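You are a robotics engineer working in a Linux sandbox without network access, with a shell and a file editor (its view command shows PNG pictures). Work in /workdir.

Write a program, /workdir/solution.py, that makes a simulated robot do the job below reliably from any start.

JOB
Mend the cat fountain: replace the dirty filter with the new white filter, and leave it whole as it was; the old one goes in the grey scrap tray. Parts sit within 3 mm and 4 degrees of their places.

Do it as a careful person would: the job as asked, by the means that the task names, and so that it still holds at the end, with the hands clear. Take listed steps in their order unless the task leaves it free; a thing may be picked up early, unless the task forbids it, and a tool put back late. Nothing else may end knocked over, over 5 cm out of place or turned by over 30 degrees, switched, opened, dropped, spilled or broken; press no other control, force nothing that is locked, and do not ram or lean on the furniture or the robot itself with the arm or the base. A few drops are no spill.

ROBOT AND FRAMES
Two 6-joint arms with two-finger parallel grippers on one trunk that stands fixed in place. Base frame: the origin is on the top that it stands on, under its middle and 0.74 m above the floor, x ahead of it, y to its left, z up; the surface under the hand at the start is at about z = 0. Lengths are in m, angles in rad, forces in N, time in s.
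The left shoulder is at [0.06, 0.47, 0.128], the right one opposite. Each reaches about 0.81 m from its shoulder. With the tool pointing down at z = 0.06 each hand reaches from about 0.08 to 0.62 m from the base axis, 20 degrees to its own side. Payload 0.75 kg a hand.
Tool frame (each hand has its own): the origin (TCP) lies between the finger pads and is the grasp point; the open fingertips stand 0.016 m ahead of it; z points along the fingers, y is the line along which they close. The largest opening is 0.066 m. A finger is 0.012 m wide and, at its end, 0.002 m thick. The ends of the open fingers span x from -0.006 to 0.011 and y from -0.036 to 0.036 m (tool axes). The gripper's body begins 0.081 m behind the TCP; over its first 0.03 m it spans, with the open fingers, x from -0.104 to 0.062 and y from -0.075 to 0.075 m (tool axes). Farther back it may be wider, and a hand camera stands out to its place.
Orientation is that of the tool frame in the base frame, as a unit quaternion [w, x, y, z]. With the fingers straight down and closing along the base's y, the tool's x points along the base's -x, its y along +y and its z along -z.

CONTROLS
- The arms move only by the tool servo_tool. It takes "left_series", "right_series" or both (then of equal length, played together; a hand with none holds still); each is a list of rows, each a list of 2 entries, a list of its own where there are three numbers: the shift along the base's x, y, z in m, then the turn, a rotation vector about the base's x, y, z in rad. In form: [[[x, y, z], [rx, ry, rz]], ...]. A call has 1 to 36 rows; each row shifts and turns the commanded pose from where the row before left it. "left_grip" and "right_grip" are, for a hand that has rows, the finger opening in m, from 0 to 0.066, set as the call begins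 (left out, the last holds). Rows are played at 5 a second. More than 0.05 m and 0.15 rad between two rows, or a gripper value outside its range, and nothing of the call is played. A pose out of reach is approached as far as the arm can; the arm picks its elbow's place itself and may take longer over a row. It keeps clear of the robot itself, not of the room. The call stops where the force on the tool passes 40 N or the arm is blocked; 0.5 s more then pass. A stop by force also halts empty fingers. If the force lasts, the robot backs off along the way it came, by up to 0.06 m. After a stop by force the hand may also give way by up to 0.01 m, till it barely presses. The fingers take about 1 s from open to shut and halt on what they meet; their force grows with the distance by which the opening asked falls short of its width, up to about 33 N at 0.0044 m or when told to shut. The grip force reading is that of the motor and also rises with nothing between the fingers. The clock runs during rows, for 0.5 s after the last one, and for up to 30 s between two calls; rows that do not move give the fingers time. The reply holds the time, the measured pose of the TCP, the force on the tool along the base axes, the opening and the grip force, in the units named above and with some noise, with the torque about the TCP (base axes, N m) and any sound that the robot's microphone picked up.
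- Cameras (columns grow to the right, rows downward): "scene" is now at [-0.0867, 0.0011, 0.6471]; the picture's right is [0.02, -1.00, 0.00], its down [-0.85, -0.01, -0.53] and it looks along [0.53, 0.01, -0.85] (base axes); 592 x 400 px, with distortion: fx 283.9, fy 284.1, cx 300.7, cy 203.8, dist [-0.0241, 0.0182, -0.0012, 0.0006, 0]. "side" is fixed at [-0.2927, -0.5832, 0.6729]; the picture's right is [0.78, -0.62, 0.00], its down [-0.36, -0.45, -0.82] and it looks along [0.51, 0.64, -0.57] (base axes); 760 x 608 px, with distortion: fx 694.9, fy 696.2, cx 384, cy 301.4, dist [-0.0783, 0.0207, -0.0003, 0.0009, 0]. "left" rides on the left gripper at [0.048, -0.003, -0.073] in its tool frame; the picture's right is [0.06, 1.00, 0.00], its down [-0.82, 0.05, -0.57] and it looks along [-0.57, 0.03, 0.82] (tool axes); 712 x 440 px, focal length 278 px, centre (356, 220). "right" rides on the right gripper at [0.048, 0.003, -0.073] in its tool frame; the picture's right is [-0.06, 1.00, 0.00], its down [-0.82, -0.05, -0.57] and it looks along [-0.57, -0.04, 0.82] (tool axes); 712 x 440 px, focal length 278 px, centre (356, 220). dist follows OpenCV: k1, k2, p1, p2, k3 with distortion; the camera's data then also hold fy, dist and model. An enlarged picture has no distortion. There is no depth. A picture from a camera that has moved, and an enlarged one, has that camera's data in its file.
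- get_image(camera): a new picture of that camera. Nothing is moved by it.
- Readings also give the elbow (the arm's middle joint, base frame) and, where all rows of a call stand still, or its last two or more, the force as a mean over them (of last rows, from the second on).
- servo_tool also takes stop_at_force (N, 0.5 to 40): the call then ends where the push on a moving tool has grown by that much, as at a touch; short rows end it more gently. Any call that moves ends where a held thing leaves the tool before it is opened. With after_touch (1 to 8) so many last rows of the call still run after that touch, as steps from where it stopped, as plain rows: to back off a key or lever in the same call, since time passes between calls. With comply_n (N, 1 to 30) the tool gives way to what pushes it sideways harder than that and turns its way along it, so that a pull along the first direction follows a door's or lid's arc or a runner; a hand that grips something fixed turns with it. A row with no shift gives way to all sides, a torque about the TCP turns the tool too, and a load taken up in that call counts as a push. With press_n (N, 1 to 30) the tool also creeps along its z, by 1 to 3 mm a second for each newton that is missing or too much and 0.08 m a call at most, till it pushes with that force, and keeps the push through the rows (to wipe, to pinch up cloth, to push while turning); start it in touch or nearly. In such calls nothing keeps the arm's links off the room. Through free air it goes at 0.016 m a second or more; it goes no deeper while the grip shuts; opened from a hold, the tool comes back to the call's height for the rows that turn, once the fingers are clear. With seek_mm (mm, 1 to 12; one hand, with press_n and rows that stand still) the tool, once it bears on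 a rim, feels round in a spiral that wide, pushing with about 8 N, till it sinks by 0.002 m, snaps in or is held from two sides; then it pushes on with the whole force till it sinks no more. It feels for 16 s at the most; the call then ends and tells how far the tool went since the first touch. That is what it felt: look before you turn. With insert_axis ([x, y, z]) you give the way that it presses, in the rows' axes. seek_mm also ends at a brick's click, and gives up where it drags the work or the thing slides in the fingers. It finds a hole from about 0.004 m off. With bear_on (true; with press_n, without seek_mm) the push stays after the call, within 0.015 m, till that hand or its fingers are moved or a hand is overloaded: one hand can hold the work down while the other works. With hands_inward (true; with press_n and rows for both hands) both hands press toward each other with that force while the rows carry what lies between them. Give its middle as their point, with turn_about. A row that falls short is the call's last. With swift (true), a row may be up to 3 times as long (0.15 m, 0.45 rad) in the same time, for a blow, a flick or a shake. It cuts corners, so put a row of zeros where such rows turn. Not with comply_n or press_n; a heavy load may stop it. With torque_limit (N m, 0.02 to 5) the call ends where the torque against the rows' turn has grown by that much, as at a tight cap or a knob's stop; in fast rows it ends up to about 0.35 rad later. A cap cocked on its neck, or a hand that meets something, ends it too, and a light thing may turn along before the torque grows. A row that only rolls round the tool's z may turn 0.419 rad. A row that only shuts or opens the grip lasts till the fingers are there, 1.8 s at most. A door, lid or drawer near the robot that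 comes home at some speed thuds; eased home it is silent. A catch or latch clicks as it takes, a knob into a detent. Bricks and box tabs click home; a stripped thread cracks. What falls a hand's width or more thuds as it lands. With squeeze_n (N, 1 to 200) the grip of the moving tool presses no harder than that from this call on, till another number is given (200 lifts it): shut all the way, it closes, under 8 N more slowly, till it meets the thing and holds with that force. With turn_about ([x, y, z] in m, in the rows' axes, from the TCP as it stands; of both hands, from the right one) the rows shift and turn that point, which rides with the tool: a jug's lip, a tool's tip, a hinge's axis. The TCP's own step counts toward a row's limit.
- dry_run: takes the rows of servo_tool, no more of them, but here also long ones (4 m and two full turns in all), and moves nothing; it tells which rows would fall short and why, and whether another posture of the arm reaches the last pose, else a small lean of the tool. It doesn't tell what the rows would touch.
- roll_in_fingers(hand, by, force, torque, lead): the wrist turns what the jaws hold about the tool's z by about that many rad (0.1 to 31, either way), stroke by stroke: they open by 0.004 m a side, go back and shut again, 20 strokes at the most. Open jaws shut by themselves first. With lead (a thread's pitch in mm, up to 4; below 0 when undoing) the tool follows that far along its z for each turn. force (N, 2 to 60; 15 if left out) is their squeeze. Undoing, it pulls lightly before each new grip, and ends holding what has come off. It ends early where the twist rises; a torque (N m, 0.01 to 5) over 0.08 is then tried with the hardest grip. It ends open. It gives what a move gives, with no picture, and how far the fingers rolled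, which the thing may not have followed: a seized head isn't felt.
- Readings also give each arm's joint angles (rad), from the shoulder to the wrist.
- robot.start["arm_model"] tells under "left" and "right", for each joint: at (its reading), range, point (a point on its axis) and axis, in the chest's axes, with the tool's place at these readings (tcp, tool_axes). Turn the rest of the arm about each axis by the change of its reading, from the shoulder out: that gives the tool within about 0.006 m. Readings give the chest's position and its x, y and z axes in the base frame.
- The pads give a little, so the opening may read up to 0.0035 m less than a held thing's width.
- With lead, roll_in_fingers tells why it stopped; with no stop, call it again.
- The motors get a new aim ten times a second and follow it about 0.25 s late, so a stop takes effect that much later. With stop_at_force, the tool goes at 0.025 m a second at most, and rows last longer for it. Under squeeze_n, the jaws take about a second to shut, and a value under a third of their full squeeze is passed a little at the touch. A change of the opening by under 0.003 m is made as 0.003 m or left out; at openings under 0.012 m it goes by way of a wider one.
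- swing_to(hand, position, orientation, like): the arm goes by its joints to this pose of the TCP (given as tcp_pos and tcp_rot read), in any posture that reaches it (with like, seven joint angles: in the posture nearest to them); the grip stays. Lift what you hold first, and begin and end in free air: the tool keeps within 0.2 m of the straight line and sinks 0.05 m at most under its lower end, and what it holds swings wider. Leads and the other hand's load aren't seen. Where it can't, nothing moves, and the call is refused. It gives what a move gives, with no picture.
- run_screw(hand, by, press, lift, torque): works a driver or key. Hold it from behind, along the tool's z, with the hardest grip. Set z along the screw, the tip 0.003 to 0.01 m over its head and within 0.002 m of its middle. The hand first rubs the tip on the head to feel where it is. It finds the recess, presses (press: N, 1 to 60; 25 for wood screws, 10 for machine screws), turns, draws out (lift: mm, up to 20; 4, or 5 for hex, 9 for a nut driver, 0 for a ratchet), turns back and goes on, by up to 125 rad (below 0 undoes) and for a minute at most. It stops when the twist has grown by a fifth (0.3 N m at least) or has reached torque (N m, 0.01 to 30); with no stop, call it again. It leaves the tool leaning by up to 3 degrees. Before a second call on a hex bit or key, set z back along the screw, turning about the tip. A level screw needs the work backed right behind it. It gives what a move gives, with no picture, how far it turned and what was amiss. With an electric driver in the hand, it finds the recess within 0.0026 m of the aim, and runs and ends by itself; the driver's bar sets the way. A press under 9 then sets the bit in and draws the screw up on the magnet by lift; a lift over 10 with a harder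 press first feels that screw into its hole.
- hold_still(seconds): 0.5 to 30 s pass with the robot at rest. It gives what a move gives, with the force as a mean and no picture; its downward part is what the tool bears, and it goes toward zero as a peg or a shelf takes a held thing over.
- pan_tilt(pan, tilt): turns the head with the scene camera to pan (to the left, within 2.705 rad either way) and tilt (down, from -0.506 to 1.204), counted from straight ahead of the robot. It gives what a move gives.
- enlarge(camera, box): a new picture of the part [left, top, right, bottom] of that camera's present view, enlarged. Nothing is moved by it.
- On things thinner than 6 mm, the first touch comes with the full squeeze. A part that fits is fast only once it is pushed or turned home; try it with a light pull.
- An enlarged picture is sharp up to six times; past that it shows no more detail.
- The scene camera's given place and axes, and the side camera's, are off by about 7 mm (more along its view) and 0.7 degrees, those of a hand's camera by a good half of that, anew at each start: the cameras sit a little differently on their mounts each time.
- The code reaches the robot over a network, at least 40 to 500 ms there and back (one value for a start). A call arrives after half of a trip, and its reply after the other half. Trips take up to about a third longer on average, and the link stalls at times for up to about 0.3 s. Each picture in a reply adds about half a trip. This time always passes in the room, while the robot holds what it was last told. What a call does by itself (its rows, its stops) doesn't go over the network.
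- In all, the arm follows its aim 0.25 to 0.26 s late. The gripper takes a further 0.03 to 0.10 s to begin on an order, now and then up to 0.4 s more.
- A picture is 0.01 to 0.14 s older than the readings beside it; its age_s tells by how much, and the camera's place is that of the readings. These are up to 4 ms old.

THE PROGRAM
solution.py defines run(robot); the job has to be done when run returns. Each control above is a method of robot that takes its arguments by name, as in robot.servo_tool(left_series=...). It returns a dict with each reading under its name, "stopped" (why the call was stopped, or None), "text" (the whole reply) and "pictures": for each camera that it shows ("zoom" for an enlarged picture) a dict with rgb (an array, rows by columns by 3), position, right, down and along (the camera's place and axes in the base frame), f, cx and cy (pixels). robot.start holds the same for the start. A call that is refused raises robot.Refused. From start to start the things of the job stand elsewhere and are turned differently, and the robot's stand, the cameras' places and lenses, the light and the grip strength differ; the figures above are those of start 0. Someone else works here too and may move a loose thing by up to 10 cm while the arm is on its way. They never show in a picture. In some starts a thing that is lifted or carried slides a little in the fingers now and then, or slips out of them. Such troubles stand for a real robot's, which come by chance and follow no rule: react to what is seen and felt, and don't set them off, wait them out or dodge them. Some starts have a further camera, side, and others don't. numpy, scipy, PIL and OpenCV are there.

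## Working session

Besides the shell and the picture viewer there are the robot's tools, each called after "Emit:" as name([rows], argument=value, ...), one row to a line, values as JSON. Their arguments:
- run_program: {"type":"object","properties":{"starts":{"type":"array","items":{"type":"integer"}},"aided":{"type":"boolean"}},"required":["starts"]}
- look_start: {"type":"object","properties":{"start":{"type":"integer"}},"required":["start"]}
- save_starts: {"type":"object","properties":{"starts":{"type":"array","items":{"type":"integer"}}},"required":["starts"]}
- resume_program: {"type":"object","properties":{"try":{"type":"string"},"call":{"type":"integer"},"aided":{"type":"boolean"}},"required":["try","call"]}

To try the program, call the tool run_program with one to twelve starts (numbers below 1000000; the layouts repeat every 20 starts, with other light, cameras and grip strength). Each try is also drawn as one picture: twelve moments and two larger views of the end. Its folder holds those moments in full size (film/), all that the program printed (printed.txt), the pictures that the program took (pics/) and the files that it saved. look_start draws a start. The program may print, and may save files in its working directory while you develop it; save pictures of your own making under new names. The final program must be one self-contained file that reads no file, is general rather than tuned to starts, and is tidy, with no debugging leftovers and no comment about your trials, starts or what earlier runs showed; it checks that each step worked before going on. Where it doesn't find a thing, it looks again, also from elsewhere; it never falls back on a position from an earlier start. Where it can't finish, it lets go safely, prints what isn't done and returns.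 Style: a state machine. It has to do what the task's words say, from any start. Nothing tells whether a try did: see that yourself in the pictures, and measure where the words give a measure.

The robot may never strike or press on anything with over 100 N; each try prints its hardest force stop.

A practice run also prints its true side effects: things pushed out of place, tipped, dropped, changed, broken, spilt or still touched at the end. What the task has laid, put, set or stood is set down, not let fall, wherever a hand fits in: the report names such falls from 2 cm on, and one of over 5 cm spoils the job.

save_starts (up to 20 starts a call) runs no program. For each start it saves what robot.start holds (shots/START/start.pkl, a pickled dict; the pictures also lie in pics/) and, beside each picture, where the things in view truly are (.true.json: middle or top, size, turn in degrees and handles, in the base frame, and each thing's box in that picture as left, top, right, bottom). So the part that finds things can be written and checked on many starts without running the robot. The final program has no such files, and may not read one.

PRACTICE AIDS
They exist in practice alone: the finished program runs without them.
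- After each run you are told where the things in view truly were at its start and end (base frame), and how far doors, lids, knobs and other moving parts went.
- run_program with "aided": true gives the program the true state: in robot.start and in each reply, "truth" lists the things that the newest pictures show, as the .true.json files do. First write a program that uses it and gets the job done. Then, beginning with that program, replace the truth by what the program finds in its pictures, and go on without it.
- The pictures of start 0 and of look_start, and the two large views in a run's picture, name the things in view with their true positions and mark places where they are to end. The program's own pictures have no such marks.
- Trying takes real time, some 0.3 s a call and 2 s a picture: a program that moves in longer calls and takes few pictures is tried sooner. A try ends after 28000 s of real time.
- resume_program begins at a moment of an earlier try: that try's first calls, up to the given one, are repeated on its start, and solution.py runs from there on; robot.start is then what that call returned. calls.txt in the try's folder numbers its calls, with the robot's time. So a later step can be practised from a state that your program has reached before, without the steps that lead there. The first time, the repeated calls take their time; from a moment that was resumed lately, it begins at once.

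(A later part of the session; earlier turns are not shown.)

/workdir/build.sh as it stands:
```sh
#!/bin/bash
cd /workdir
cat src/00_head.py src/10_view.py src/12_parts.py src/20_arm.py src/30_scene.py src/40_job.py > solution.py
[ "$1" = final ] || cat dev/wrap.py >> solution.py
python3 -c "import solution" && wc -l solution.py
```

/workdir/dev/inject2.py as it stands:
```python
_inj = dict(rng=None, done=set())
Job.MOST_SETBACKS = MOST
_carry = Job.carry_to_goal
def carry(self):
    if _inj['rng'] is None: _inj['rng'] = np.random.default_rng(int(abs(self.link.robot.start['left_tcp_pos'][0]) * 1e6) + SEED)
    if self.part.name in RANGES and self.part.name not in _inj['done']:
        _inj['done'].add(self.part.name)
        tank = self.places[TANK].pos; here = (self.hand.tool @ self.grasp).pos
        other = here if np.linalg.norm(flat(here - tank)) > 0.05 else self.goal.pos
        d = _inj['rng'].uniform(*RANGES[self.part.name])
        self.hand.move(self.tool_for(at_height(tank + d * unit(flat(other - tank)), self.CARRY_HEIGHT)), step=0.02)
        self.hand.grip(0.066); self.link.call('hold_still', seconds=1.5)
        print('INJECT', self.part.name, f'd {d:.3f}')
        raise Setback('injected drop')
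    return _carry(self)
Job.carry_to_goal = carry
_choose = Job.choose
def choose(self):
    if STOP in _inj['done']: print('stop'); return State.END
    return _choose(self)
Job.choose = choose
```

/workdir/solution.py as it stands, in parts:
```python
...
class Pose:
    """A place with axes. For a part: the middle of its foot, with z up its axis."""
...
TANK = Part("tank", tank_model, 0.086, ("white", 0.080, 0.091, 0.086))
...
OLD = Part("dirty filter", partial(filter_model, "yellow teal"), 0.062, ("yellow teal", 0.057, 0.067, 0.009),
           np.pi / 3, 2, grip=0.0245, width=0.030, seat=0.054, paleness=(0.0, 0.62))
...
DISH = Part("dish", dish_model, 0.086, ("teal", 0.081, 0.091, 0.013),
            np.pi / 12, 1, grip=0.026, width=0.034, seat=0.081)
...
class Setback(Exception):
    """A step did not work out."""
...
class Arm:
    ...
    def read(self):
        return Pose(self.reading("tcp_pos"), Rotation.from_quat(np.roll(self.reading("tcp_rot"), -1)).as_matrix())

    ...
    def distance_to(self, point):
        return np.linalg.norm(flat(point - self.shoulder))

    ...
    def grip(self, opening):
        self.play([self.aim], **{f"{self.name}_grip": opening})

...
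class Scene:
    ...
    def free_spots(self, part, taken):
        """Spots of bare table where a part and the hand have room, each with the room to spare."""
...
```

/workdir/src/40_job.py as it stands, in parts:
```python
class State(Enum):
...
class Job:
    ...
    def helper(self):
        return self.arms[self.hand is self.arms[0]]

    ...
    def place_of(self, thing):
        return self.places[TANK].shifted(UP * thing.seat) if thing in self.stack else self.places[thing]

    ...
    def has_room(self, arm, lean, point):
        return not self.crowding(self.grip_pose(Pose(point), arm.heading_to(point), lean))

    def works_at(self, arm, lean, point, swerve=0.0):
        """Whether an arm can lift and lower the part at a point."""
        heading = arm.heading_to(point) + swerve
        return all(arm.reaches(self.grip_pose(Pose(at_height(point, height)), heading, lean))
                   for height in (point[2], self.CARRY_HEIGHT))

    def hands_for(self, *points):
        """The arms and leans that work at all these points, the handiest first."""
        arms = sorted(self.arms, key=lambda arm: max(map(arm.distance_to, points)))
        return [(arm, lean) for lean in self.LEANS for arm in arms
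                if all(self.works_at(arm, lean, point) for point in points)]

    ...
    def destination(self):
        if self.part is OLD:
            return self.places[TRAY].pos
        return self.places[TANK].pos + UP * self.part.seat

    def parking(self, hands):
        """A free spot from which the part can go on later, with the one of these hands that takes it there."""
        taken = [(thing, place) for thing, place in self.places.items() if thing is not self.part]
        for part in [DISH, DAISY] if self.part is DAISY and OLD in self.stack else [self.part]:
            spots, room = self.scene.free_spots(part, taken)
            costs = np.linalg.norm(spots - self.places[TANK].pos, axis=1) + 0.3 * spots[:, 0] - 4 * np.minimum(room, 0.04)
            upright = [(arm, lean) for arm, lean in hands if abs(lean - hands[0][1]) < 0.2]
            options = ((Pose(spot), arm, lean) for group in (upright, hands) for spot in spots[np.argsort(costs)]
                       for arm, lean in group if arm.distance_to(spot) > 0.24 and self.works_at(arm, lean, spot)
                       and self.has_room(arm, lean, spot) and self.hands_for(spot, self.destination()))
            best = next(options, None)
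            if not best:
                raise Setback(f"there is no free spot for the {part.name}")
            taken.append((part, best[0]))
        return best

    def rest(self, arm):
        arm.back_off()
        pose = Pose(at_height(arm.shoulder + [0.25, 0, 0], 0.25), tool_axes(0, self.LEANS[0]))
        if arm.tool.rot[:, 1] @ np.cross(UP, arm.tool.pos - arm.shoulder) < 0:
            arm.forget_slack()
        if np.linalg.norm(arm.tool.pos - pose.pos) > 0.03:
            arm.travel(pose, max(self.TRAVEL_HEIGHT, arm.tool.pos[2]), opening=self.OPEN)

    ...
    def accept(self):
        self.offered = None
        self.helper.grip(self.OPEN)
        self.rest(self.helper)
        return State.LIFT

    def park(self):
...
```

```bash
cd /workdir; python3 - <<'EOF'
p='src/40_job.py'; s=open(p).read()
s=s.replace('''        self.helper.grip(self.OPEN)
        self.rest(self.helper)
        return State.LIFT
''','''        self.helper.grip(self.OPEN)
        self.rest(self.helper)
        return State.PARK
''')
a=s.index("    def parking(self"); b=s.index("    def rest(self")
s=s[:a]+'''    def best_spot(self, part, hands, taken):
        """A free spot near the fountain from which the part can go on later, with the hand that takes it there."""
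        spots, room = self.scene.free_spots(part, taken)
        costs = np.linalg.norm(spots - self.places[TANK].pos, axis=1) + 0.3 * spots[:, 0] - 4 * np.minimum(room, 0.04)
        handiest = [(arm, lean) for arm, lean in hands if abs(lean - hands[0][1]) < 0.2]
        for group in (handiest, hands):
            for spot, (arm, lean) in product(spots[np.argsort(costs)], group):
                if (arm.distance_to(spot) > 0.24 and self.works_at(arm, lean, spot) and self.has_room(arm, lean, spot)
                        and self.hands_for(spot, self.destination())):
                    return Pose(spot), arm, lean
        raise Setback(f"there is no free spot for the {part.name}")

    def parking(self, hands):
        """Where the part is to be parked, and by which of these hands. The daisy leaves room for the dish."""
        taken = [(thing, place) for thing, place in self.places.items() if thing is not self.part]
        if OLD in self.stack and DISH in self.stack and self.part is not DISH:
            taken.append((DISH, self.best_spot(DISH, self.hands_for(self.place_of(DISH).pos), taken)[0]))
        return self.best_spot(self.part, hands, taken)

'''+s[b:]
open(p,'w').write(s)
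EOF
./build.sh; python3 dev/plan_test.py plan | grep -v whole | head -8; (echo "SEED=1; MOST=6; STOP=None; RANGES={'dirty filter':(0.081,0.09),'white filter':(0.076,0.09)}"; cat dev/inject2.py) >> solution.py; python3 -c "import solution"
```

```text
1456 solution.py
0 [0.24 0.07] daisy>P r15 [ 0.15 -0.1 ] | dish>P l15 [0.06 0.18] | dirty>S r15 | white>F l15 | dish>F l15 | daisy>F r15
1 [0.26 0.02] daisy>P r15 [ 0.14 -0.14] | dish>P l15 [0.1  0.16] | dirty>S r15 | white>F l15 | dish>F l15 | daisy>F r15
2 [0.29 0.01] daisy>P r15 [ 0.15 -0.14] | dish>P l15 [0.12 0.15] | dirty>S r15 | white>F l15 | dish>F l15 | daisy>F r15
3 [0.19 0.11] daisy>P l15 [ 0.31 -0.03] | dish>P l15 [0.42 0.48] | dirty>S r22 | white>F l15 | dish>F l15 | daisy>F l15
4 [ 0.23 -0.  ] daisy>P r15 [ 0.09 -0.16] | dish>P l15 [0.11 0.17] | dirty>S r15 | white>F l15 | dish>F l15 | daisy>F r15
5 [ 0.31 -0.  ] daisy>P l15 [0.16 0.13] | dish>P r15 [ 0.14 -0.13] | dirty>S r15 | white>F l15 | dish>F r15 | daisy>F l15
6 [0.26 0.09] daisy>P r22 [ 0.17 -0.08] | dish>P l15 [0.07 0.19] | dirty>S r22 | white>F l15 | dish>F l15 | daisy>F r22
7 [0.22 0.06] daisy>P l15 [0.3  0.26] | dish>P l15 [0.06 0.16] | dirty>S r15 | white>F l6 | dish>F l15 | daisy>F l15
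```

Emit:
run_program(starts=[13,16,11,4], aided=true)

```text
start 13: the program ran to its end; ended at 1282 s after 696 calls; force stops 0; side effects: none; picture: runs/025_start13/film.png
truly, at the start (base frame, m): fountain tank middle [0.215, 0.086, 0.064], turned -99.0 degrees; white filter middle [0.304, 0.263, 0.016], turned -83.0 degrees; teal dish middle [0.215, 0.086, 0.098], turned -99.0 degrees; daisy spout middle [0.215, 0.086, 0.131], turned -99.0 degrees; scrap top [0.321, -0.286, 0.004], turned -90.0 degrees; leaflet middle [0.506, 0.043, 0.133], turned -99.0 degrees; grey scrap tray middle [0.321, -0.286, 0.018], turned -90.0 degrees
truly, at the end (base frame, m): fountain tank middle [0.215, 0.086, 0.064], turned -99.0 degrees; white filter middle [0.216, 0.086, 0.069], turned -95.0 degrees; teal dish middle [0.215, 0.086, 0.098], turned -98.0 degrees; daisy spout middle [0.215, 0.086, 0.131], turned -144.0 degrees; dirty filter middle [0.321, -0.286, 0.02], turned -31.0 degrees; scrap top [0.322, -0.287, 0.004], turned -91.0 degrees; grey scrap tray middle [0.322, -0.287, 0.018], turned -91.0 degrees
INJECT dirty filter d 0.086
SCRAP: injected drop
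OFFER: there is no free spot for the dirty filter
OFFER: there is no free spot for the dirty filter
OFFER: there is no free spot for the dirty filter
INJECT white filter d 0.082
FIT: injected drop
The fountain is whole with the white filter in it, and the dirty one is in the scrap tray.

start 16: the program ran to its end; ended at 646 s after 396 calls; force stops 0; side effects: none; picture: runs/025_start16/film.png
truly, at the start (base frame, m): fountain tank middle [0.189, 0.073, 0.064], turned -104.0 degrees; white filter middle [0.272, 0.237, 0.016], turned -75.0 degrees; teal dish middle [0.189, 0.073, 0.098], turned -104.0 degrees; daisy spout middle [0.189, 0.073, 0.131], turned -104.0 degrees; scrap top [0.25, -0.286, 0.004], turned -90.0 degrees; leaflet middle [0.474, 0.004, 0.133], turned -104.0 degrees; grey scrap tray middle [0.25, -0.286, 0.018], turned -90.0 degrees
truly, at the end (base frame, m): fountain tank middle [0.189, 0.073, 0.064], turned -103.0 degrees; white filter middle [0.226, 0.175, 0.062], turned -69.0 degrees; teal dish middle [0.069, 0.229, 0.017], turned -141.0 degrees; daisy spout middle [0.146, -0.095, 0.014], turned -103.0 degrees; dirty filter middle [0.246, -0.281, 0.02], turned -16.0 degrees; scrap top [0.251, -0.286, 0.004], turned -90.0 degrees; grey scrap tray middle [0.251, -0.286, 0.018], turned -90.0 degrees
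INJECT dirty filter d 0.089
SCRAP: injected drop
OFFER: there is no free spot for the dirty filter
INJECT white filter d 0.082
FIT: injected drop
TAKE: the white filter is not where it was
TAKE: the white filter is not where it was
PLAN: the white filter is out of reach
PLAN: the white filter is out of reach
Not done: fit the white filter, fit the dish, fit the daisy, press the daisy home

start 11: the program ran to its end; ended at 807 s after 535 calls; force stops 0; side effects: none; picture: runs/025_start11/film.png
truly, at the start (base frame, m): fountain tank middle [0.231, -0.06, 0.064], turned -81.0 degrees; white filter middle [0.255, 0.217, 0.016], turned -79.0 degrees; teal dish middle [0.231, -0.06, 0.098], turned -81.0 degrees; daisy spout middle [0.231, -0.06, 0.131], turned -81.0 degrees; scrap top [0.286, -0.321, 0.004], turned -90.0 degrees; leaflet middle [0.521, -0.015, 0.133], turned -81.0 degrees; grey scrap tray middle [0.286, -0.321, 0.018], turned -90.0 degrees
truly, at the end (base frame, m): fountain tank middle [0.231, -0.06, 0.064], turned -81.0 degrees; white filter middle [0.231, -0.06, 0.069], turned -82.0 degrees; teal dish middle [0.231, -0.059, 0.098], turned -81.0 degrees; daisy spout middle [0.231, -0.06, 0.131], turned -82.0 degrees; dirty filter middle [0.284, -0.318, 0.02], turned -81.0 degrees; scrap top [0.286, -0.321, 0.004], turned -90.0 degrees; grey scrap tray middle [0.286, -0.321, 0.018], turned -90.0 degrees
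INJECT dirty filter d 0.088
SCRAP: injected drop
INJECT white filter d 0.084
FIT: injected drop
The fountain is whole with the white filter in it, and the dirty one is in the scrap tray.

start 4: the program ran to its end; ended at 881 s after 491 calls; force stops 0; side effects: none; picture: runs/025_start4/film.png
truly, at the start (base frame, m): fountain tank middle [0.23, -0.004, 0.064], turned -98.0 degrees; white filter middle [0.323, 0.201, 0.016], turned -98.0 degrees; teal dish middle [0.23, -0.004, 0.098], turned -98.0 degrees; daisy spout middle [0.23, -0.004, 0.131], turned -98.0 degrees; scrap top [0.25, -0.286, 0.004], turned -90.0 degrees; grey scrap tray middle [0.25, -0.286, 0.018], turned -90.0 degrees; leaflet middle [0.521, -0.043, 0.133], turned -98.0 degrees
truly, at the end (base frame, m): fountain tank middle [0.231, -0.005, 0.064], turned -99.0 degrees; white filter middle [0.231, -0.005, 0.069], turned -154.0 degrees; teal dish middle [0.232, -0.005, 0.098], turned -111.0 degrees; daisy spout middle [0.231, -0.005, 0.131], turned -98.0 degrees; dirty filter middle [0.249, -0.29, 0.02], turned -120.0 degrees; scrap top [0.25, -0.291, 0.004], turned -89.0 degrees; grey scrap tray middle [0.25, -0.291, 0.018], turned -89.0 degrees
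INJECT dirty filter d 0.082
SCRAP: injected drop
INJECT white filter d 0.080
FIT: injected drop
The fountain is whole with the white filter in it, and the dirty one is in the scrap tray.
```

```bash
cd /workdir; for s in 13 16; do echo "== $s"; sed -n '/INJECT/,$p' runs/025_start$s/log.txt | grep -E "INJECT|ASLANT|\] (TAKE|OFFER|ACCEPT|PARK|LIFT|SCRAP)|^[A-Z]+: |hand .* d0.012" | cut -c1-200 | head -62; done
```

```text
== 13
INJECT dirty filter d 0.086
SCRAP: injected drop
    #170 fit31 ASLANT dirty mid (239.4 4.7 9.0) sh 0.00 n 0 at (236.2 40.2 49.5) axis [-0.0276 -0.8671  0.4973] tilt 60.2 dirty (320.0 -124.0 0.5) y155 t180 1.1s
    #170 fit32 ASLANT dirty mid (239.4 4.7 9.0) sh 0.00 n 0 at (234.0 59.0 43.4) axis [-0.1121 -0.8562  0.5044] tilt 59.7 dirty (320.0 -124.0 0.5) y155 t180 1.0s
    #171 fit33 ASLANT dirty mid (295.4 -119.3 60.0) sh 0.55 n 129 at (317.3 -124.5 22.1) axis [ 0.0064 -0.0023  1.    ] tilt 0.4 dirty (320.0 -124.0 0.5) y155 t180 1.0s
    #171 fit34 ASLANT dirty mid (295.4 -119.3 60.0) sh 0.76 n 151 at (317.1 -124.5 3.1) axis [ 0.0063 -0.0026  1.    ] tilt 0.4 dirty (320.0 -124.0 0.5) y155 t180 1.0s
[304s #171] TAKE dirty filter right lean 7 swerve 0 open 0.0654 dirty (320.0 -124.0 0.5) y155 t180
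    #186 fit37 hand dirty d0.012 sh 0.95 n 89 at (323.0 -127.0 -1.6) yaw 5 tilt 0.1 vsguess (3.5 -0.8 0.0) err (1.0 -2.0 -2.1) 0.0s
[344s #186] LIFT dirty filter right lean 7 swerve 0 open 0.0542 dirty (322.0 -125.0 0.5) y157 t180
    #188 fit38 hand dirty d0.012 sh 0.82 n 83 at (324.6 -125.1 161.4) yaw 4 tilt 0.6 vsguess (-0.4 0.3 0.7) err (1.6 -1.1 -1.1) 0.0s
[350s #188] OFFER dirty filter right lean 7 swerve 0 open 0.0542 dirty (323.0 -124.0 162.5) y157 t179
OFFER: there is no free spot for the dirty filter
[371s #195] LIFT dirty filter right lean 7 swerve -15 open 0.0542 dirty (204.0 -66.0 282.5) y-165 t173
    #197 fit39 hand dirty d0.012 sh 1.00 n 93 at (205.3 -65.3 281.2) yaw 42 tilt 6.1 vsguess (0.2 1.0 -0.4) err (1.3 0.7 -1.3) 0.0s
[373s #197] PARK dirty filter right lean 7 swerve -15 open 0.0542 dirty (204.0 -66.0 282.5) y-165 t174
    #200 fit40 hand dirty d0.012 sh 0.97 n 96 at (57.9 -184.1 64.0) yaw 43 tilt 0.8 vsguess (0.3 -0.4 -0.3) err (2.9 -1.1 -1.5) 0.0s
    #223 fit41 ASLANT dirty mid (59.4 -177.9 9.0) sh 0.55 n 130 at (66.5 -165.2 23.1) axis [ 0.005 -0.005  1.   ] tilt 0.4 dirty (70.0 -167.0 0.5) y-158 t180 1.1s
    #223 fit42 ASLANT dirty mid (59.4 -177.9 9.0) sh 0.79 n 157 at (66.4 -165.1 4.0) axis [ 0.0029 -0.0036  1.    ] tilt 0.3 dirty (70.0 -167.0 0.5) y-158 t180 1.0s
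[421s #223] TAKE dirty filter right lean 0 swerve 0 open 0.066 dirty (70.0 -167.0 0.5) y-158 t180
    #238 fit45 hand dirty d0.012 sh 0.90 n 90 at (75.0 -164.7 -1.1) yaw -4 tilt 0.2 vsguess (2.5 1.2 -1.3) err (3.0 -1.7 -1.6) 0.0s
[451s #238] LIFT dirty filter right lean 0 swerve 0 open 0.0549 dirty (72.0 -163.0 0.5) y-160 t180
    #240 fit46 hand dirty d0.012 sh 0.97 n 100 at (76.2 -159.6 153.0) yaw -5 tilt 0.8 vsguess (-0.1 0.0 0.4) err (3.2 -1.6 -1.5) 0.0s
[456s #240] OFFER dirty filter right lean 0 swerve 0 open 0.0549 dirty (73.0 -158.0 154.5) y-160 t179
OFFER: there is no free spot for the dirty filter
[477s #247] LIFT dirty filter right lean 0 swerve -15 open 0.0549 dirty (203.0 -64.0 297.5) y-157 t164
    #249 fit47 hand dirty d0.012 sh 0.98 n 92 at (205.1 -58.8 302.9) yaw -1 tilt 15.7 vsguess (0.1 0.2 -0.7) err (2.1 4.2 -1.6) 0.0s
[479s #249] PARK dirty filter right lean 0 swerve -15 open 0.0549 dirty (203.0 -63.0 304.5) y-157 t164
    #252 fit48 hand dirty d0.012 sh 0.92 n 93 at (296.7 -84.3 59.2) yaw -33 tilt 0.4 vsguess (-0.6 -0.5 0.4) err (1.7 -2.3 -1.3) 0.0s
    #274 fit49 ASLANT dirty mid (298.9 -80.2 9.0) sh 0.54 n 128 at (293.5 -81.3 21.8) axis [ 0.0038 -0.0025  1.    ] tilt 0.3 dirty (295.0 -81.0 0.5) y171 t180 1.0s
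    #274 fit50 ASLANT dirty mid (298.9 -80.2 9.0) sh 0.79 n 157 at (293.4 -81.3 2.7) axis [ 0.0031 -0.0027  1.    ] tilt 0.2 dirty (295.0 -81.0 0.5) y171 t180 1.0s
[524s #274] TAKE dirty filter right lean 0 swerve 0 open 0.0657 dirty (295.0 -81.0 0.5) y171 t180
    #289 fit53 hand dirty d0.012 sh 0.99 n 98 at (298.6 -83.0 -1.2) yaw -1 tilt 0.2 vsguess (2.7 0.0 1.2) err (1.6 -2.0 -1.7) 0.0s
[554s #289] LIFT dirty filter right lean 0 swerve 0 open 0.0558 dirty (297.0 -81.0 0.5) y171 t180
    #291 fit54 hand dirty d0.012 sh 0.89 n 87 at (300.5 -80.8 147.9) yaw -1 tilt 1.2 vsguess (-0.4 -0.2 -0.0) err (1.5 -1.8 -0.6) 0.0s
[560s #291] OFFER dirty filter right lean 0 swerve 0 open 0.0558 dirty (299.0 -79.0 148.5) y171 t179
OFFER: there is no free spot for the dirty filter
[580s #298] LIFT dirty filter right lean 0 swerve 0 open 0.0558 dirty (205.0 -66.0 290.5) y-157 t166
    #300 fit55 hand dirty d0.012 sh 1.00 n 96 at (205.1 -64.2 295.2) yaw 30 tilt 13.4 vsguess (0.4 0.5 -0.9) err (1.1 2.8 -1.3) 0.0s
[582s #300] PARK dirty filter right lean 0 swerve 0 open 0.0558 dirty (204.0 -67.0 296.5) y-157 t167
    #303 fit56 hand dirty d0.012 sh 0.97 n 97 at (58.9 -184.6 63.5) yaw 31 tilt 0.8 vsguess (0.1 -0.3 0.3) err (2.9 -1.6 -1.0) 0.0s
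    #325 fit57 ASLANT dirty mid (59.0 -180.4 9.0) sh 0.06 n 13 at (86.1 -155.7 14.1) axis [ 0.4794 -0.6248  0.6163] tilt 52.0 dirty (183.0 -113.0 16.5) y9 t17 1.0s
    #325 fit58 ASLANT dirty mid (59.0 -180.4 9.0) sh 0.05 n 10 at (105.8 -210.8 31.2) axis [-0.5907  0.717   0.37  ] tilt 68.3 dirty (183.0 -113.0 16.5) y9 t17 0.9s
    #326 fit59 ASLANT dirty mid (187.0 -106.4 15.0) sh 0.89 n 211 at (181.4 -108.5 20.7) axis [-0.0267 -0.292   0.956 ] tilt 17.1 dirty (183.0 -113.0 16.5) y9 t17 1.1s
    #326 fit60 ASLANT dirty mid (187.0 -106.4 15.0) sh 0.68 n 135 at (181.9 -102.9 2.5) axis [-0.0277 -0.2927  0.9558] tilt 17.1 dirty (183.0 -113.0 16.5) y9 t17 1.0s
[628s #326] TAKE dirty filter right lean 6 swerve 0 open 0.066 dirty (183.0 -113.0 16.5) y9 t17
    #341 fit63 hand dirty d0.012 sh 0.87 n 133 at (184.6 -109.5 15.6) yaw 10 tilt 16.9 vsguess (0.9 -0.3 1.0) err (1.6 3.5 -0.9) 0.0s
[664s #341] LIFT dirty filter right lean 6 swerve 0 open 0.0276 dirty (183.0 -113.0 16.5) y9 t17
    #343 fit64 hand dirty d0.012 sh 0.91 n 134 at (186.4 -105.6 171.0) yaw 9 tilt 16.6 vsguess (-0.2 0.1 -0.0) err (2.4 3.4 -1.5) 0.0s
[670s #343] PARK dirty filter right lean 6 swerve 0 open 0.0276 dirty (184.0 -109.0 172.5) y8 t17
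    #346 fit65 hand dirty d0.012 sh 0.99 n 142 at (60.6 -182.5 63.4) yaw 29 tilt 0.5 vsguess (0.5 0.4 -0.0) err (3.6 -0.5 -1.1) 0.0s
[734s #382] TAKE dirty filter right lean 15 swerve 0 open 0.066 dirty (56.0 -176.0 0.5) y25 t0
    #398 fit77 hand dirty d0.012 sh 0.87 n 133 at (60.2 -176.7 -1.8) yaw 25 tilt 0.1 vsguess (0.9 2.0 0.7) err (2.2 -0.7 -2.3) 0.0s
[763s #398] LIFT dirty filter right lean 15 swerve 0 open 0.027 dirty (58.0 -176.0 0.5) y25 t0
    #400 fit78 hand dirty d0.012 sh 0.95 n 137 at (61.2 -172.8 161.1) yaw 25 tilt 0.8 vsguess (0.1 -0.2 0.3) err (3.2 0.2 -1.4) 0.0s
[768s #400] SCRAP dirty filter right lean 15 swerve 0 open 0.027 dirty (58.0 -173.0 162.5) y25 t1
    #404 fit80 hand dirty d0.012 sh 0.93 n 107 at (316.8 -289.7 62.8) yaw -30 tilt 0.1 vsguess (-1.2 -0.1 -0.5) err (0.8 -1.7 -1.7) 0.0s
[832s #438] TAKE white filter left lean 15 swerve 0 open 0.066 white (304.0 263.0 0.5) y-83 t0
    #454 fit91 hand white d0.012 sh 0.93 n 144 at (304.8 264.0 -1.2) yaw -23 tilt 0.2 vsguess (1.2 -0.1 0.7) err (-0.2 0.0 -1.7) 0.0s
[860s #454] LIFT white filter left lean 15 swerve 0 open 0.0276 white (305.0 264.0 0.5) y-82 t0
    #456 fit92 hand white d0.012 sh 0.90 n 138 at (307.8 263.1 161.6) yaw -22 tilt 1.1 vsguess (0.8 -0.0 0.8) err (1.8 2.1 -0.9) 0.0s
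INJECT white filter d 0.082
FIT: injected drop
== 16
INJECT dirty filter d 0.089
SCRAP: injected drop
    #170 fit31 ASLANT dirty mid (198.8 -8.5 9.0) sh 0.19 n 44 at (216.1 -28.0 28.8) axis [0.5447 0.7388 0.3968] tilt 66.6 dirty (232.0 -95.0 0.5) y107 t180 1.1s
    #170 fit32 ASLANT dirty mid (198.8 -8.5 9.0) sh 0.17 n 34 at (200.3 -40.3 30.9) axis [0.5578 0.7302 0.3946] tilt 66.8 dirty (232.0 -95.0 0.5) y107 t180 1.0s
    #171 fit33 ASLANT dirty mid (206.8 -84.5 60.0) sh 0.58 n 138 at (221.5 -90.1 20.0) axis [-0.0006 -0.0061  1.    ] tilt 0.3 dirty (232.0 -95.0 0.5) y107 t180 1.1s
    #171 fit34 ASLANT dirty mid (206.8 -84.5 60.0) sh 0.80 n 160 at (221.4 -89.9 1.2) axis [-0.0019 -0.0063  1.    ] tilt 0.4 dirty (232.0 -95.0 0.5) y107 t180 1.0s
[249s #171] TAKE dirty filter right lean 0 swerve 0 open 0.066 dirty (232.0 -95.0 0.5) y107 t180
    #186 fit37 hand dirty d0.012 sh 0.94 n 85 at (232.6 -90.3 -2.5) yaw -4 tilt 0.3 vsguess (2.5 0.2 0.7) err (-1.4 3.7 -3.0) 0.0s
[285s #186] LIFT dirty filter right lean 0 swerve 0 open 0.0545 dirty (234.0 -94.0 0.5) y106 t180
    #188 fit38 hand dirty d0.012 sh 0.84 n 72 at (233.3 -87.1 161.1) yaw -4 tilt 0.6 vsguess (0.1 0.2 -0.2) err (-1.7 6.9 -2.4) 0.0s
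[291s #188] OFFER dirty filter right lean 0 swerve 0 open 0.0545 dirty (235.0 -94.0 163.5) y107 t179
OFFER: there is no free spot for the dirty filter
[308s #195] LIFT dirty filter right lean 0 swerve -15 open 0.0545 dirty (207.0 -74.0 281.5) y133 t166
    #197 fit39 hand dirty d0.012 sh 1.00 n 88 at (203.3 -63.3 280.0) yaw 20 tilt 11.8 vsguess (-0.4 0.3 -0.1) err (-2.7 11.7 -2.5) 0.0s
[310s #197] PARK dirty filter right lean 0 swerve -15 open 0.0545 dirty (206.0 -75.0 282.5) y133 t167
    #200 fit40 hand dirty d0.012 sh 0.98 n 90 at (59.5 -174.3 61.5) yaw 20 tilt 0.3 vsguess (0.4 0.0 0.1) err (-2.5 5.7 -3.0) 0.0s
    #222 fit41 ASLANT dirty mid (60.2 -171.2 9.0) sh 0.31 n 69 at (104.4 -199.0 25.1) axis [-0.7112  0.3413  0.6146] tilt 52.1 dirty (118.0 -211.0 20.5) y19 t20 1.0s
    #222 fit42 ASLANT dirty mid (60.2 -171.2 9.0) sh 0.28 n 57 at (128.8 -225.0 -37.2) axis [-0.595   0.6231  0.5077] tilt 59.5 dirty (118.0 -211.0 20.5) y19 t20 0.9s
    #223 fit43 ASLANT dirty mid (98.2 -193.2 60.0) sh 0.88 n 208 at (110.0 -204.8 22.0) axis [-0.345  -0.0001  0.9386] tilt 20.2 dirty (118.0 -211.0 20.5) y19 t20 1.2s
    #223 fit44 ASLANT dirty mid (98.2 -193.2 60.0) sh 0.62 n 124 at (116.6 -204.8 4.1) axis [-0.345  -0.0014  0.9386] tilt 20.2 dirty (118.0 -211.0 20.5) y19 t20 1.1s
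[348s #223] TAKE dirty filter right lean 15 swerve 0 open 0.066 dirty (118.0 -211.0 20.5) y19 t20
    #238 fit47 hand dirty d0.012 sh 0.88 n 127 at (114.6 -205.7 19.1) yaw 20 tilt 18.9 vsguess (0.3 0.1 -0.3) err (-3.4 5.3 -1.4) 0.0s
[379s #238] LIFT dirty filter right lean 15 swerve 0 open 0.028 dirty (118.0 -211.0 20.5) y19 t20
    #240 fit48 hand dirty d0.012 sh 0.93 n 127 at (116.8 -201.9 179.5) yaw 19 tilt 19.5 vsguess (0.2 0.4 0.2) err (-1.2 9.1 0.0) 0.0s
[384s #240] PARK dirty filter right lean 15 swerve 0 open 0.028 dirty (118.0 -211.0 179.5) y19 t20
    #243 fit49 hand dirty d0.012 sh 0.98 n 101 at (270.5 -81.2 61.3) yaw 2 tilt 0.2 vsguess (-0.4 -0.6 0.0) err (-2.5 4.8 -0.2) 0.0s
[435s #277] TAKE dirty filter right lean 15 swerve 0 open 0.0658 dirty (272.0 -83.0 0.5) y1 t0
    #293 fit60 hand dirty d0.012 sh 0.91 n 126 at (269.2 -77.9 -0.6) yaw 2 tilt 0.0 vsguess (0.1 -0.0 1.3) err (-2.8 5.1 -1.1) 0.0s
[457s #293] LIFT dirty filter right lean 15 swerve 0 open 0.0278 dirty (272.0 -83.0 0.5) y1 t0
    #295 fit61 hand dirty d0.012 sh 0.94 n 128 at (273.6 -78.0 157.6) yaw 1 tilt 0.7 vsguess (-0.1 0.3 -0.1) err (-2.4 7.0 -0.9) 0.0s
[462s #295] SCRAP dirty filter right lean 15 swerve 0 open 0.0278 dirty (276.0 -85.0 158.5) y1 t0
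    #299 fit63 hand dirty d0.012 sh 0.99 n 99 at (245.9 -281.6 63.6) yaw -15 tilt 0.3 vsguess (0.0 -0.3 0.0) err (-1.1 4.4 0.1) 0.0s
[512s #332] TAKE white filter left lean 15 swerve 0 open 0.0658 white (272.0 237.0 0.5) y-75 t0
    #348 fit74 hand white d0.012 sh 0.91 n 148 at (271.0 236.8 -0.4) yaw -16 tilt 0.1 vsguess (0.3 0.2 0.4) err (0.0 -0.2 -0.9) 0.0s
[535s #348] LIFT white filter left lean 15 swerve 0 open 0.028 white (271.0 237.0 0.5) y-75 t0
    #350 fit75 hand white d0.012 sh 0.83 n 142 at (272.4 235.1 156.9) yaw -15 tilt 0.1 vsguess (0.3 -0.0 0.1) err (-0.6 0.1 -0.6) 0.0s
INJECT white filter d 0.082
FIT: injected drop
    #360 fit76 ASLANT white mid (223.8 149.0 8.0) sh 0.28 n 67 at (212.0 142.8 -16.4) axis [-0.4767  0.5696  0.6696] tilt 48.0 white (226.0 175.0 46.5) y-69 t73 1.0s
    #360 fit77 ASLANT white mid (223.8 149.0 8.0) sh 0.32 n 63 at (221.2 132.1 -29.4) axis [-0.4779  0.5676  0.6704] tilt 47.9 white (226.0 175.0 46.5) y-69 t73 0.9s
    #361 fit78 ASLANT white mid (177.8 121.0 105.0) sh 0.32 n 75 at (160.7 82.1 107.2) axis [0.0215 0.2366 0.9714] tilt 13.7 white (226.0 175.0 46.5) y-69 t73 1.0s
    #361 fit79 ASLANT white mid (177.8 121.0 105.0) sh 0.38 n 75 at (156.3 75.8 96.0) axis [0.0443 0.2091 0.9769] tilt 12.3 white (226.0 175.0 46.5) y-69 t73 0.9s
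    #362 fit80 ASLANT white mid (213.8 169.0 60.0) sh 0.32 n 75 at (212.6 130.2 41.4) axis [0.0218 0.6361 0.7713] tilt 39.5 white (226.0 175.0 46.5) y-69 t73 1.0s
    #362 fit81 ASLANT white mid (213.8 169.0 60.0) sh 0.29 n 58 at (206.6 114.0 38.7) axis [0.0466 0.6195 0.7836] tilt 38.4 white (226.0 175.0 46.5) y-69 t73 0.9s
    #363 fit82 ASLANT white mid (219.8 127.0 105.0) sh 0.31 n 72 at (204.0 126.7 51.5) axis [-0.0307  0.6352  0.7717] tilt 39.5 white (226.0 175.0 46.5) y-69 t73 0.9s
    #363 fit83 ASLANT white mid (219.8 127.0 105.0) sh 0.32 n 64 at (209.2 113.9 88.0) axis [0.7039 0.2487 0.6654] tilt 48.3 white (226.0 175.0 46.5) y-69 t73 0.8s
    #364 fit84 ASLANT white mid (153.8 115.0 105.0) sh 0.32 n 75 at (150.8 88.8 121.0) axis [-0.6796  0.1765  0.7121] tilt 44.6 white (226.0 175.0 46.5) y-69 t73 0.9s
    #364 fit85 ASLANT white mid (153.8 115.0 105.0) sh 0.33 n 66 at (163.4 85.0 109.0) axis [-0.6518  0.1426  0.7449] tilt 41.8 white (226.0 175.0 46.5) y-69 t73 0.9s
    #365 fit86 ASLANT white mid (171.8 151.0 15.0) sh 0.27 n 63 at (195.9 130.4 18.0) axis [-0.5008  0.5316  0.6831] tilt 46.9 white (226.0 175.0 46.5) y-69 t73 0.9s
    #365 fit87 ASLANT white mid (171.8 151.0 15.0) sh 0.28 n 55 at (206.3 120.7 3.1) axis [-0.5036  0.5275  0.6842] tilt 46.8 white (226.0 175.0 46.5) y-69 t73 0.8s
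[556s #365] TAKE white filter left lean 15 swerve 30 open 0.066 white (226.0 175.0 46.5) y-69 t73
TAKE: the white filter is not where it was
    #370 fit89 ASLANT white mid (223.8 149.0 8.0) sh 0.29 n 68 at (208.6 140.9 -8.6) axis [-0.4726  0.5792  0.6642] tilt 48.4 white (226.0 175.0 46.5) y-69 t73 0.9s
    #370 fit90 ASLANT white mid (223.8 149.0 8.0) sh 0.31 n 62 at (221.4 132.3 -30.4) axis [-0.4886  0.5636  0.6661] tilt 48.2 white (226.0 175.0 46.5) y-69 t73 0.9s
    #371 fit91 ASLANT white mid (177.8 121.0 105.0) sh 0.31 n 72 at (173.6 91.3 136.0) axis [0.2511 0.3985 0.8821] tilt 28.1 white (226.0 175.0 46.5) y-69 t73 1.0s
    #371 fit92 ASLANT white mid (177.8 121.0 105.0) sh 0.35 n 70 at (170.2 82.6 69.6) axis [-0.0439  0.2686  0.9622] tilt 15.8 white (226.0 175.0 46.5) y-69 t73 0.9s
    #372 fit93 ASLANT white mid (219.8 181.0 60.0) sh 0.00 n 0 at (192.4 163.2 86.9) axis [0.4675 0.7853 0.4059] tilt 66.1 white (226.0 175.0 46.5) y-69 t73 0.9s
    #372 fit94 ASLANT white mid (219.8 181.0 60.0) sh 0.30 n 60 at (218.9 168.0 35.8) axis [0.3754 0.775  0.5083] tilt 59.4 white (226.0 175.0 46.5) y-69 t73 0.8s
    #373 fit95 ASLANT white mid (207.8 157.0 60.0) sh 0.29 n 68 at (206.8 127.6 49.4) axis [-0.0028  0.6371  0.7708] tilt 39.6 white (226.0 175.0 46.5) y-69 t73 1.0s
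    #373 fit96 ASLANT white mid (207.8 157.0 60.0) sh 0.30 n 60 at (206.6 114.7 36.9) axis [0.0181 0.6289 0.7773] tilt 39.0 white (226.0 175.0 46.5) y-69 t73 0.9s
    #374 fit97 ASLANT white mid (267.8 163.0 15.0) sh 0.28 n 66 at (289.7 193.7 -76.2) axis [-0.0442  0.9123  0.407 ] tilt 66.0 white (226.0 175.0 46.5) y-69 t73 0.9s
    #374 fit98 ASLANT white mid (267.8 163.0 15.0) sh 0.29 n 59 at (295.9 179.5 -93.1) axis [-0.0373  0.9158  0.3999] tilt 66.4 white (226.0 175.0 46.5) y-69 t73 0.8s
```

```bash
cd /workdir; for s in 11 4; do echo "== $s"; sed -n '/INJECT/,$p' runs/025_start$s/log.txt | grep -E "INJECT|\] (TAKE|OFFER|ACCEPT|PARK)|^[A-Z]+: " | cut -c1-160 | head -22; done
```

```text
== 11
INJECT dirty filter d 0.088
SCRAP: injected drop
[252s #172] TAKE dirty filter right lean -25 swerve 0 open 0.066 dirty (178.0 -168.0 45.5) y-48 t60
[289s #189] PARK dirty filter right lean -25 swerve 0 open 0.0276 dirty (179.0 -166.0 202.5) y-44 t60
[340s #225] TAKE dirty filter right lean 15 swerve 0 open 0.066 dirty (450.0 -490.0 0.5) y-118 t0
[420s #280] TAKE white filter left lean 15 swerve 0 open 0.066 white (255.0 217.0 0.5) y-79 t0
INJECT white filter d 0.084
FIT: injected drop
[470s #309] TAKE white filter left lean 15 swerve 0 open 0.066 white (235.0 10.0 87.5) y-80 t0
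[503s #326] PARK white filter left lean 15 swerve 0 open 0.0282 white (236.0 9.0 157.5) y-80 t0
[558s #363] TAKE white filter left lean 15 swerve 0 open 0.066 white (254.0 161.0 0.5) y-69 t0
[648s #426] TAKE dish right lean 15 swerve 0 open 0.066 dish (51.0 -175.0 0.0) y-58 t0
[733s #484] TAKE daisy left lean 15 swerve 0 open 0.066 daisy (141.0 109.0 0.0) y-87 t0
== 4
INJECT dirty filter d 0.082
SCRAP: injected drop
[302s #173] TAKE dirty filter right lean 6 swerve 0 open 0.0657 dirty (244.0 -148.0 30.5) y-106 t34
[344s #190] PARK dirty filter right lean 6 swerve 0 open 0.0268 dirty (240.0 -142.0 201.5) y-106 t35
[406s #227] TAKE dirty filter right lean 15 swerve 0 open 0.0659 dirty (299.0 -499.0 0.5) y-169 t0
[500s #282] TAKE white filter left lean 15 swerve 0 open 0.0661 white (323.0 201.0 0.5) y-98 t0
INJECT white filter d 0.080
FIT: injected drop
[579s #318] TAKE white filter left lean 15 swerve 0 open 0.0661 white (308.0 150.0 0.5) y-160 t0
[691s #382] TAKE dish left lean 15 swerve 0 open 0.0659 dish (96.0 156.0 0.0) y-122 t0
[794s #441] TAKE daisy right lean 15 swerve 0 open 0.0659 daisy (82.0 -158.0 0.0) y-85 t0
```

```bash
cd /workdir && ls && cat build.sh && wc -l src/* && ls runs | tail -5
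```

```text
build.sh
dev
pics
runs
shots
solution.py
src
start0
#!/bin/bash
cd /workdir
cat src/00_head.py src/10_view.py src/12_parts.py src/20_arm.py src/30_scene.py src/40_job.py > solution.py
[ "$1" = final ] || cat dev/wrap.py >> solution.py
python3 -c "import solution" && wc -l solution.py
   53 src/00_head.py
  232 src/10_view.py
  190 src/12_parts.py
  220 src/20_arm.py
  122 src/30_scene.py
  543 src/40_job.py
 1360 total
024_start5
025_start11
025_start13
025_start16
025_start4
```

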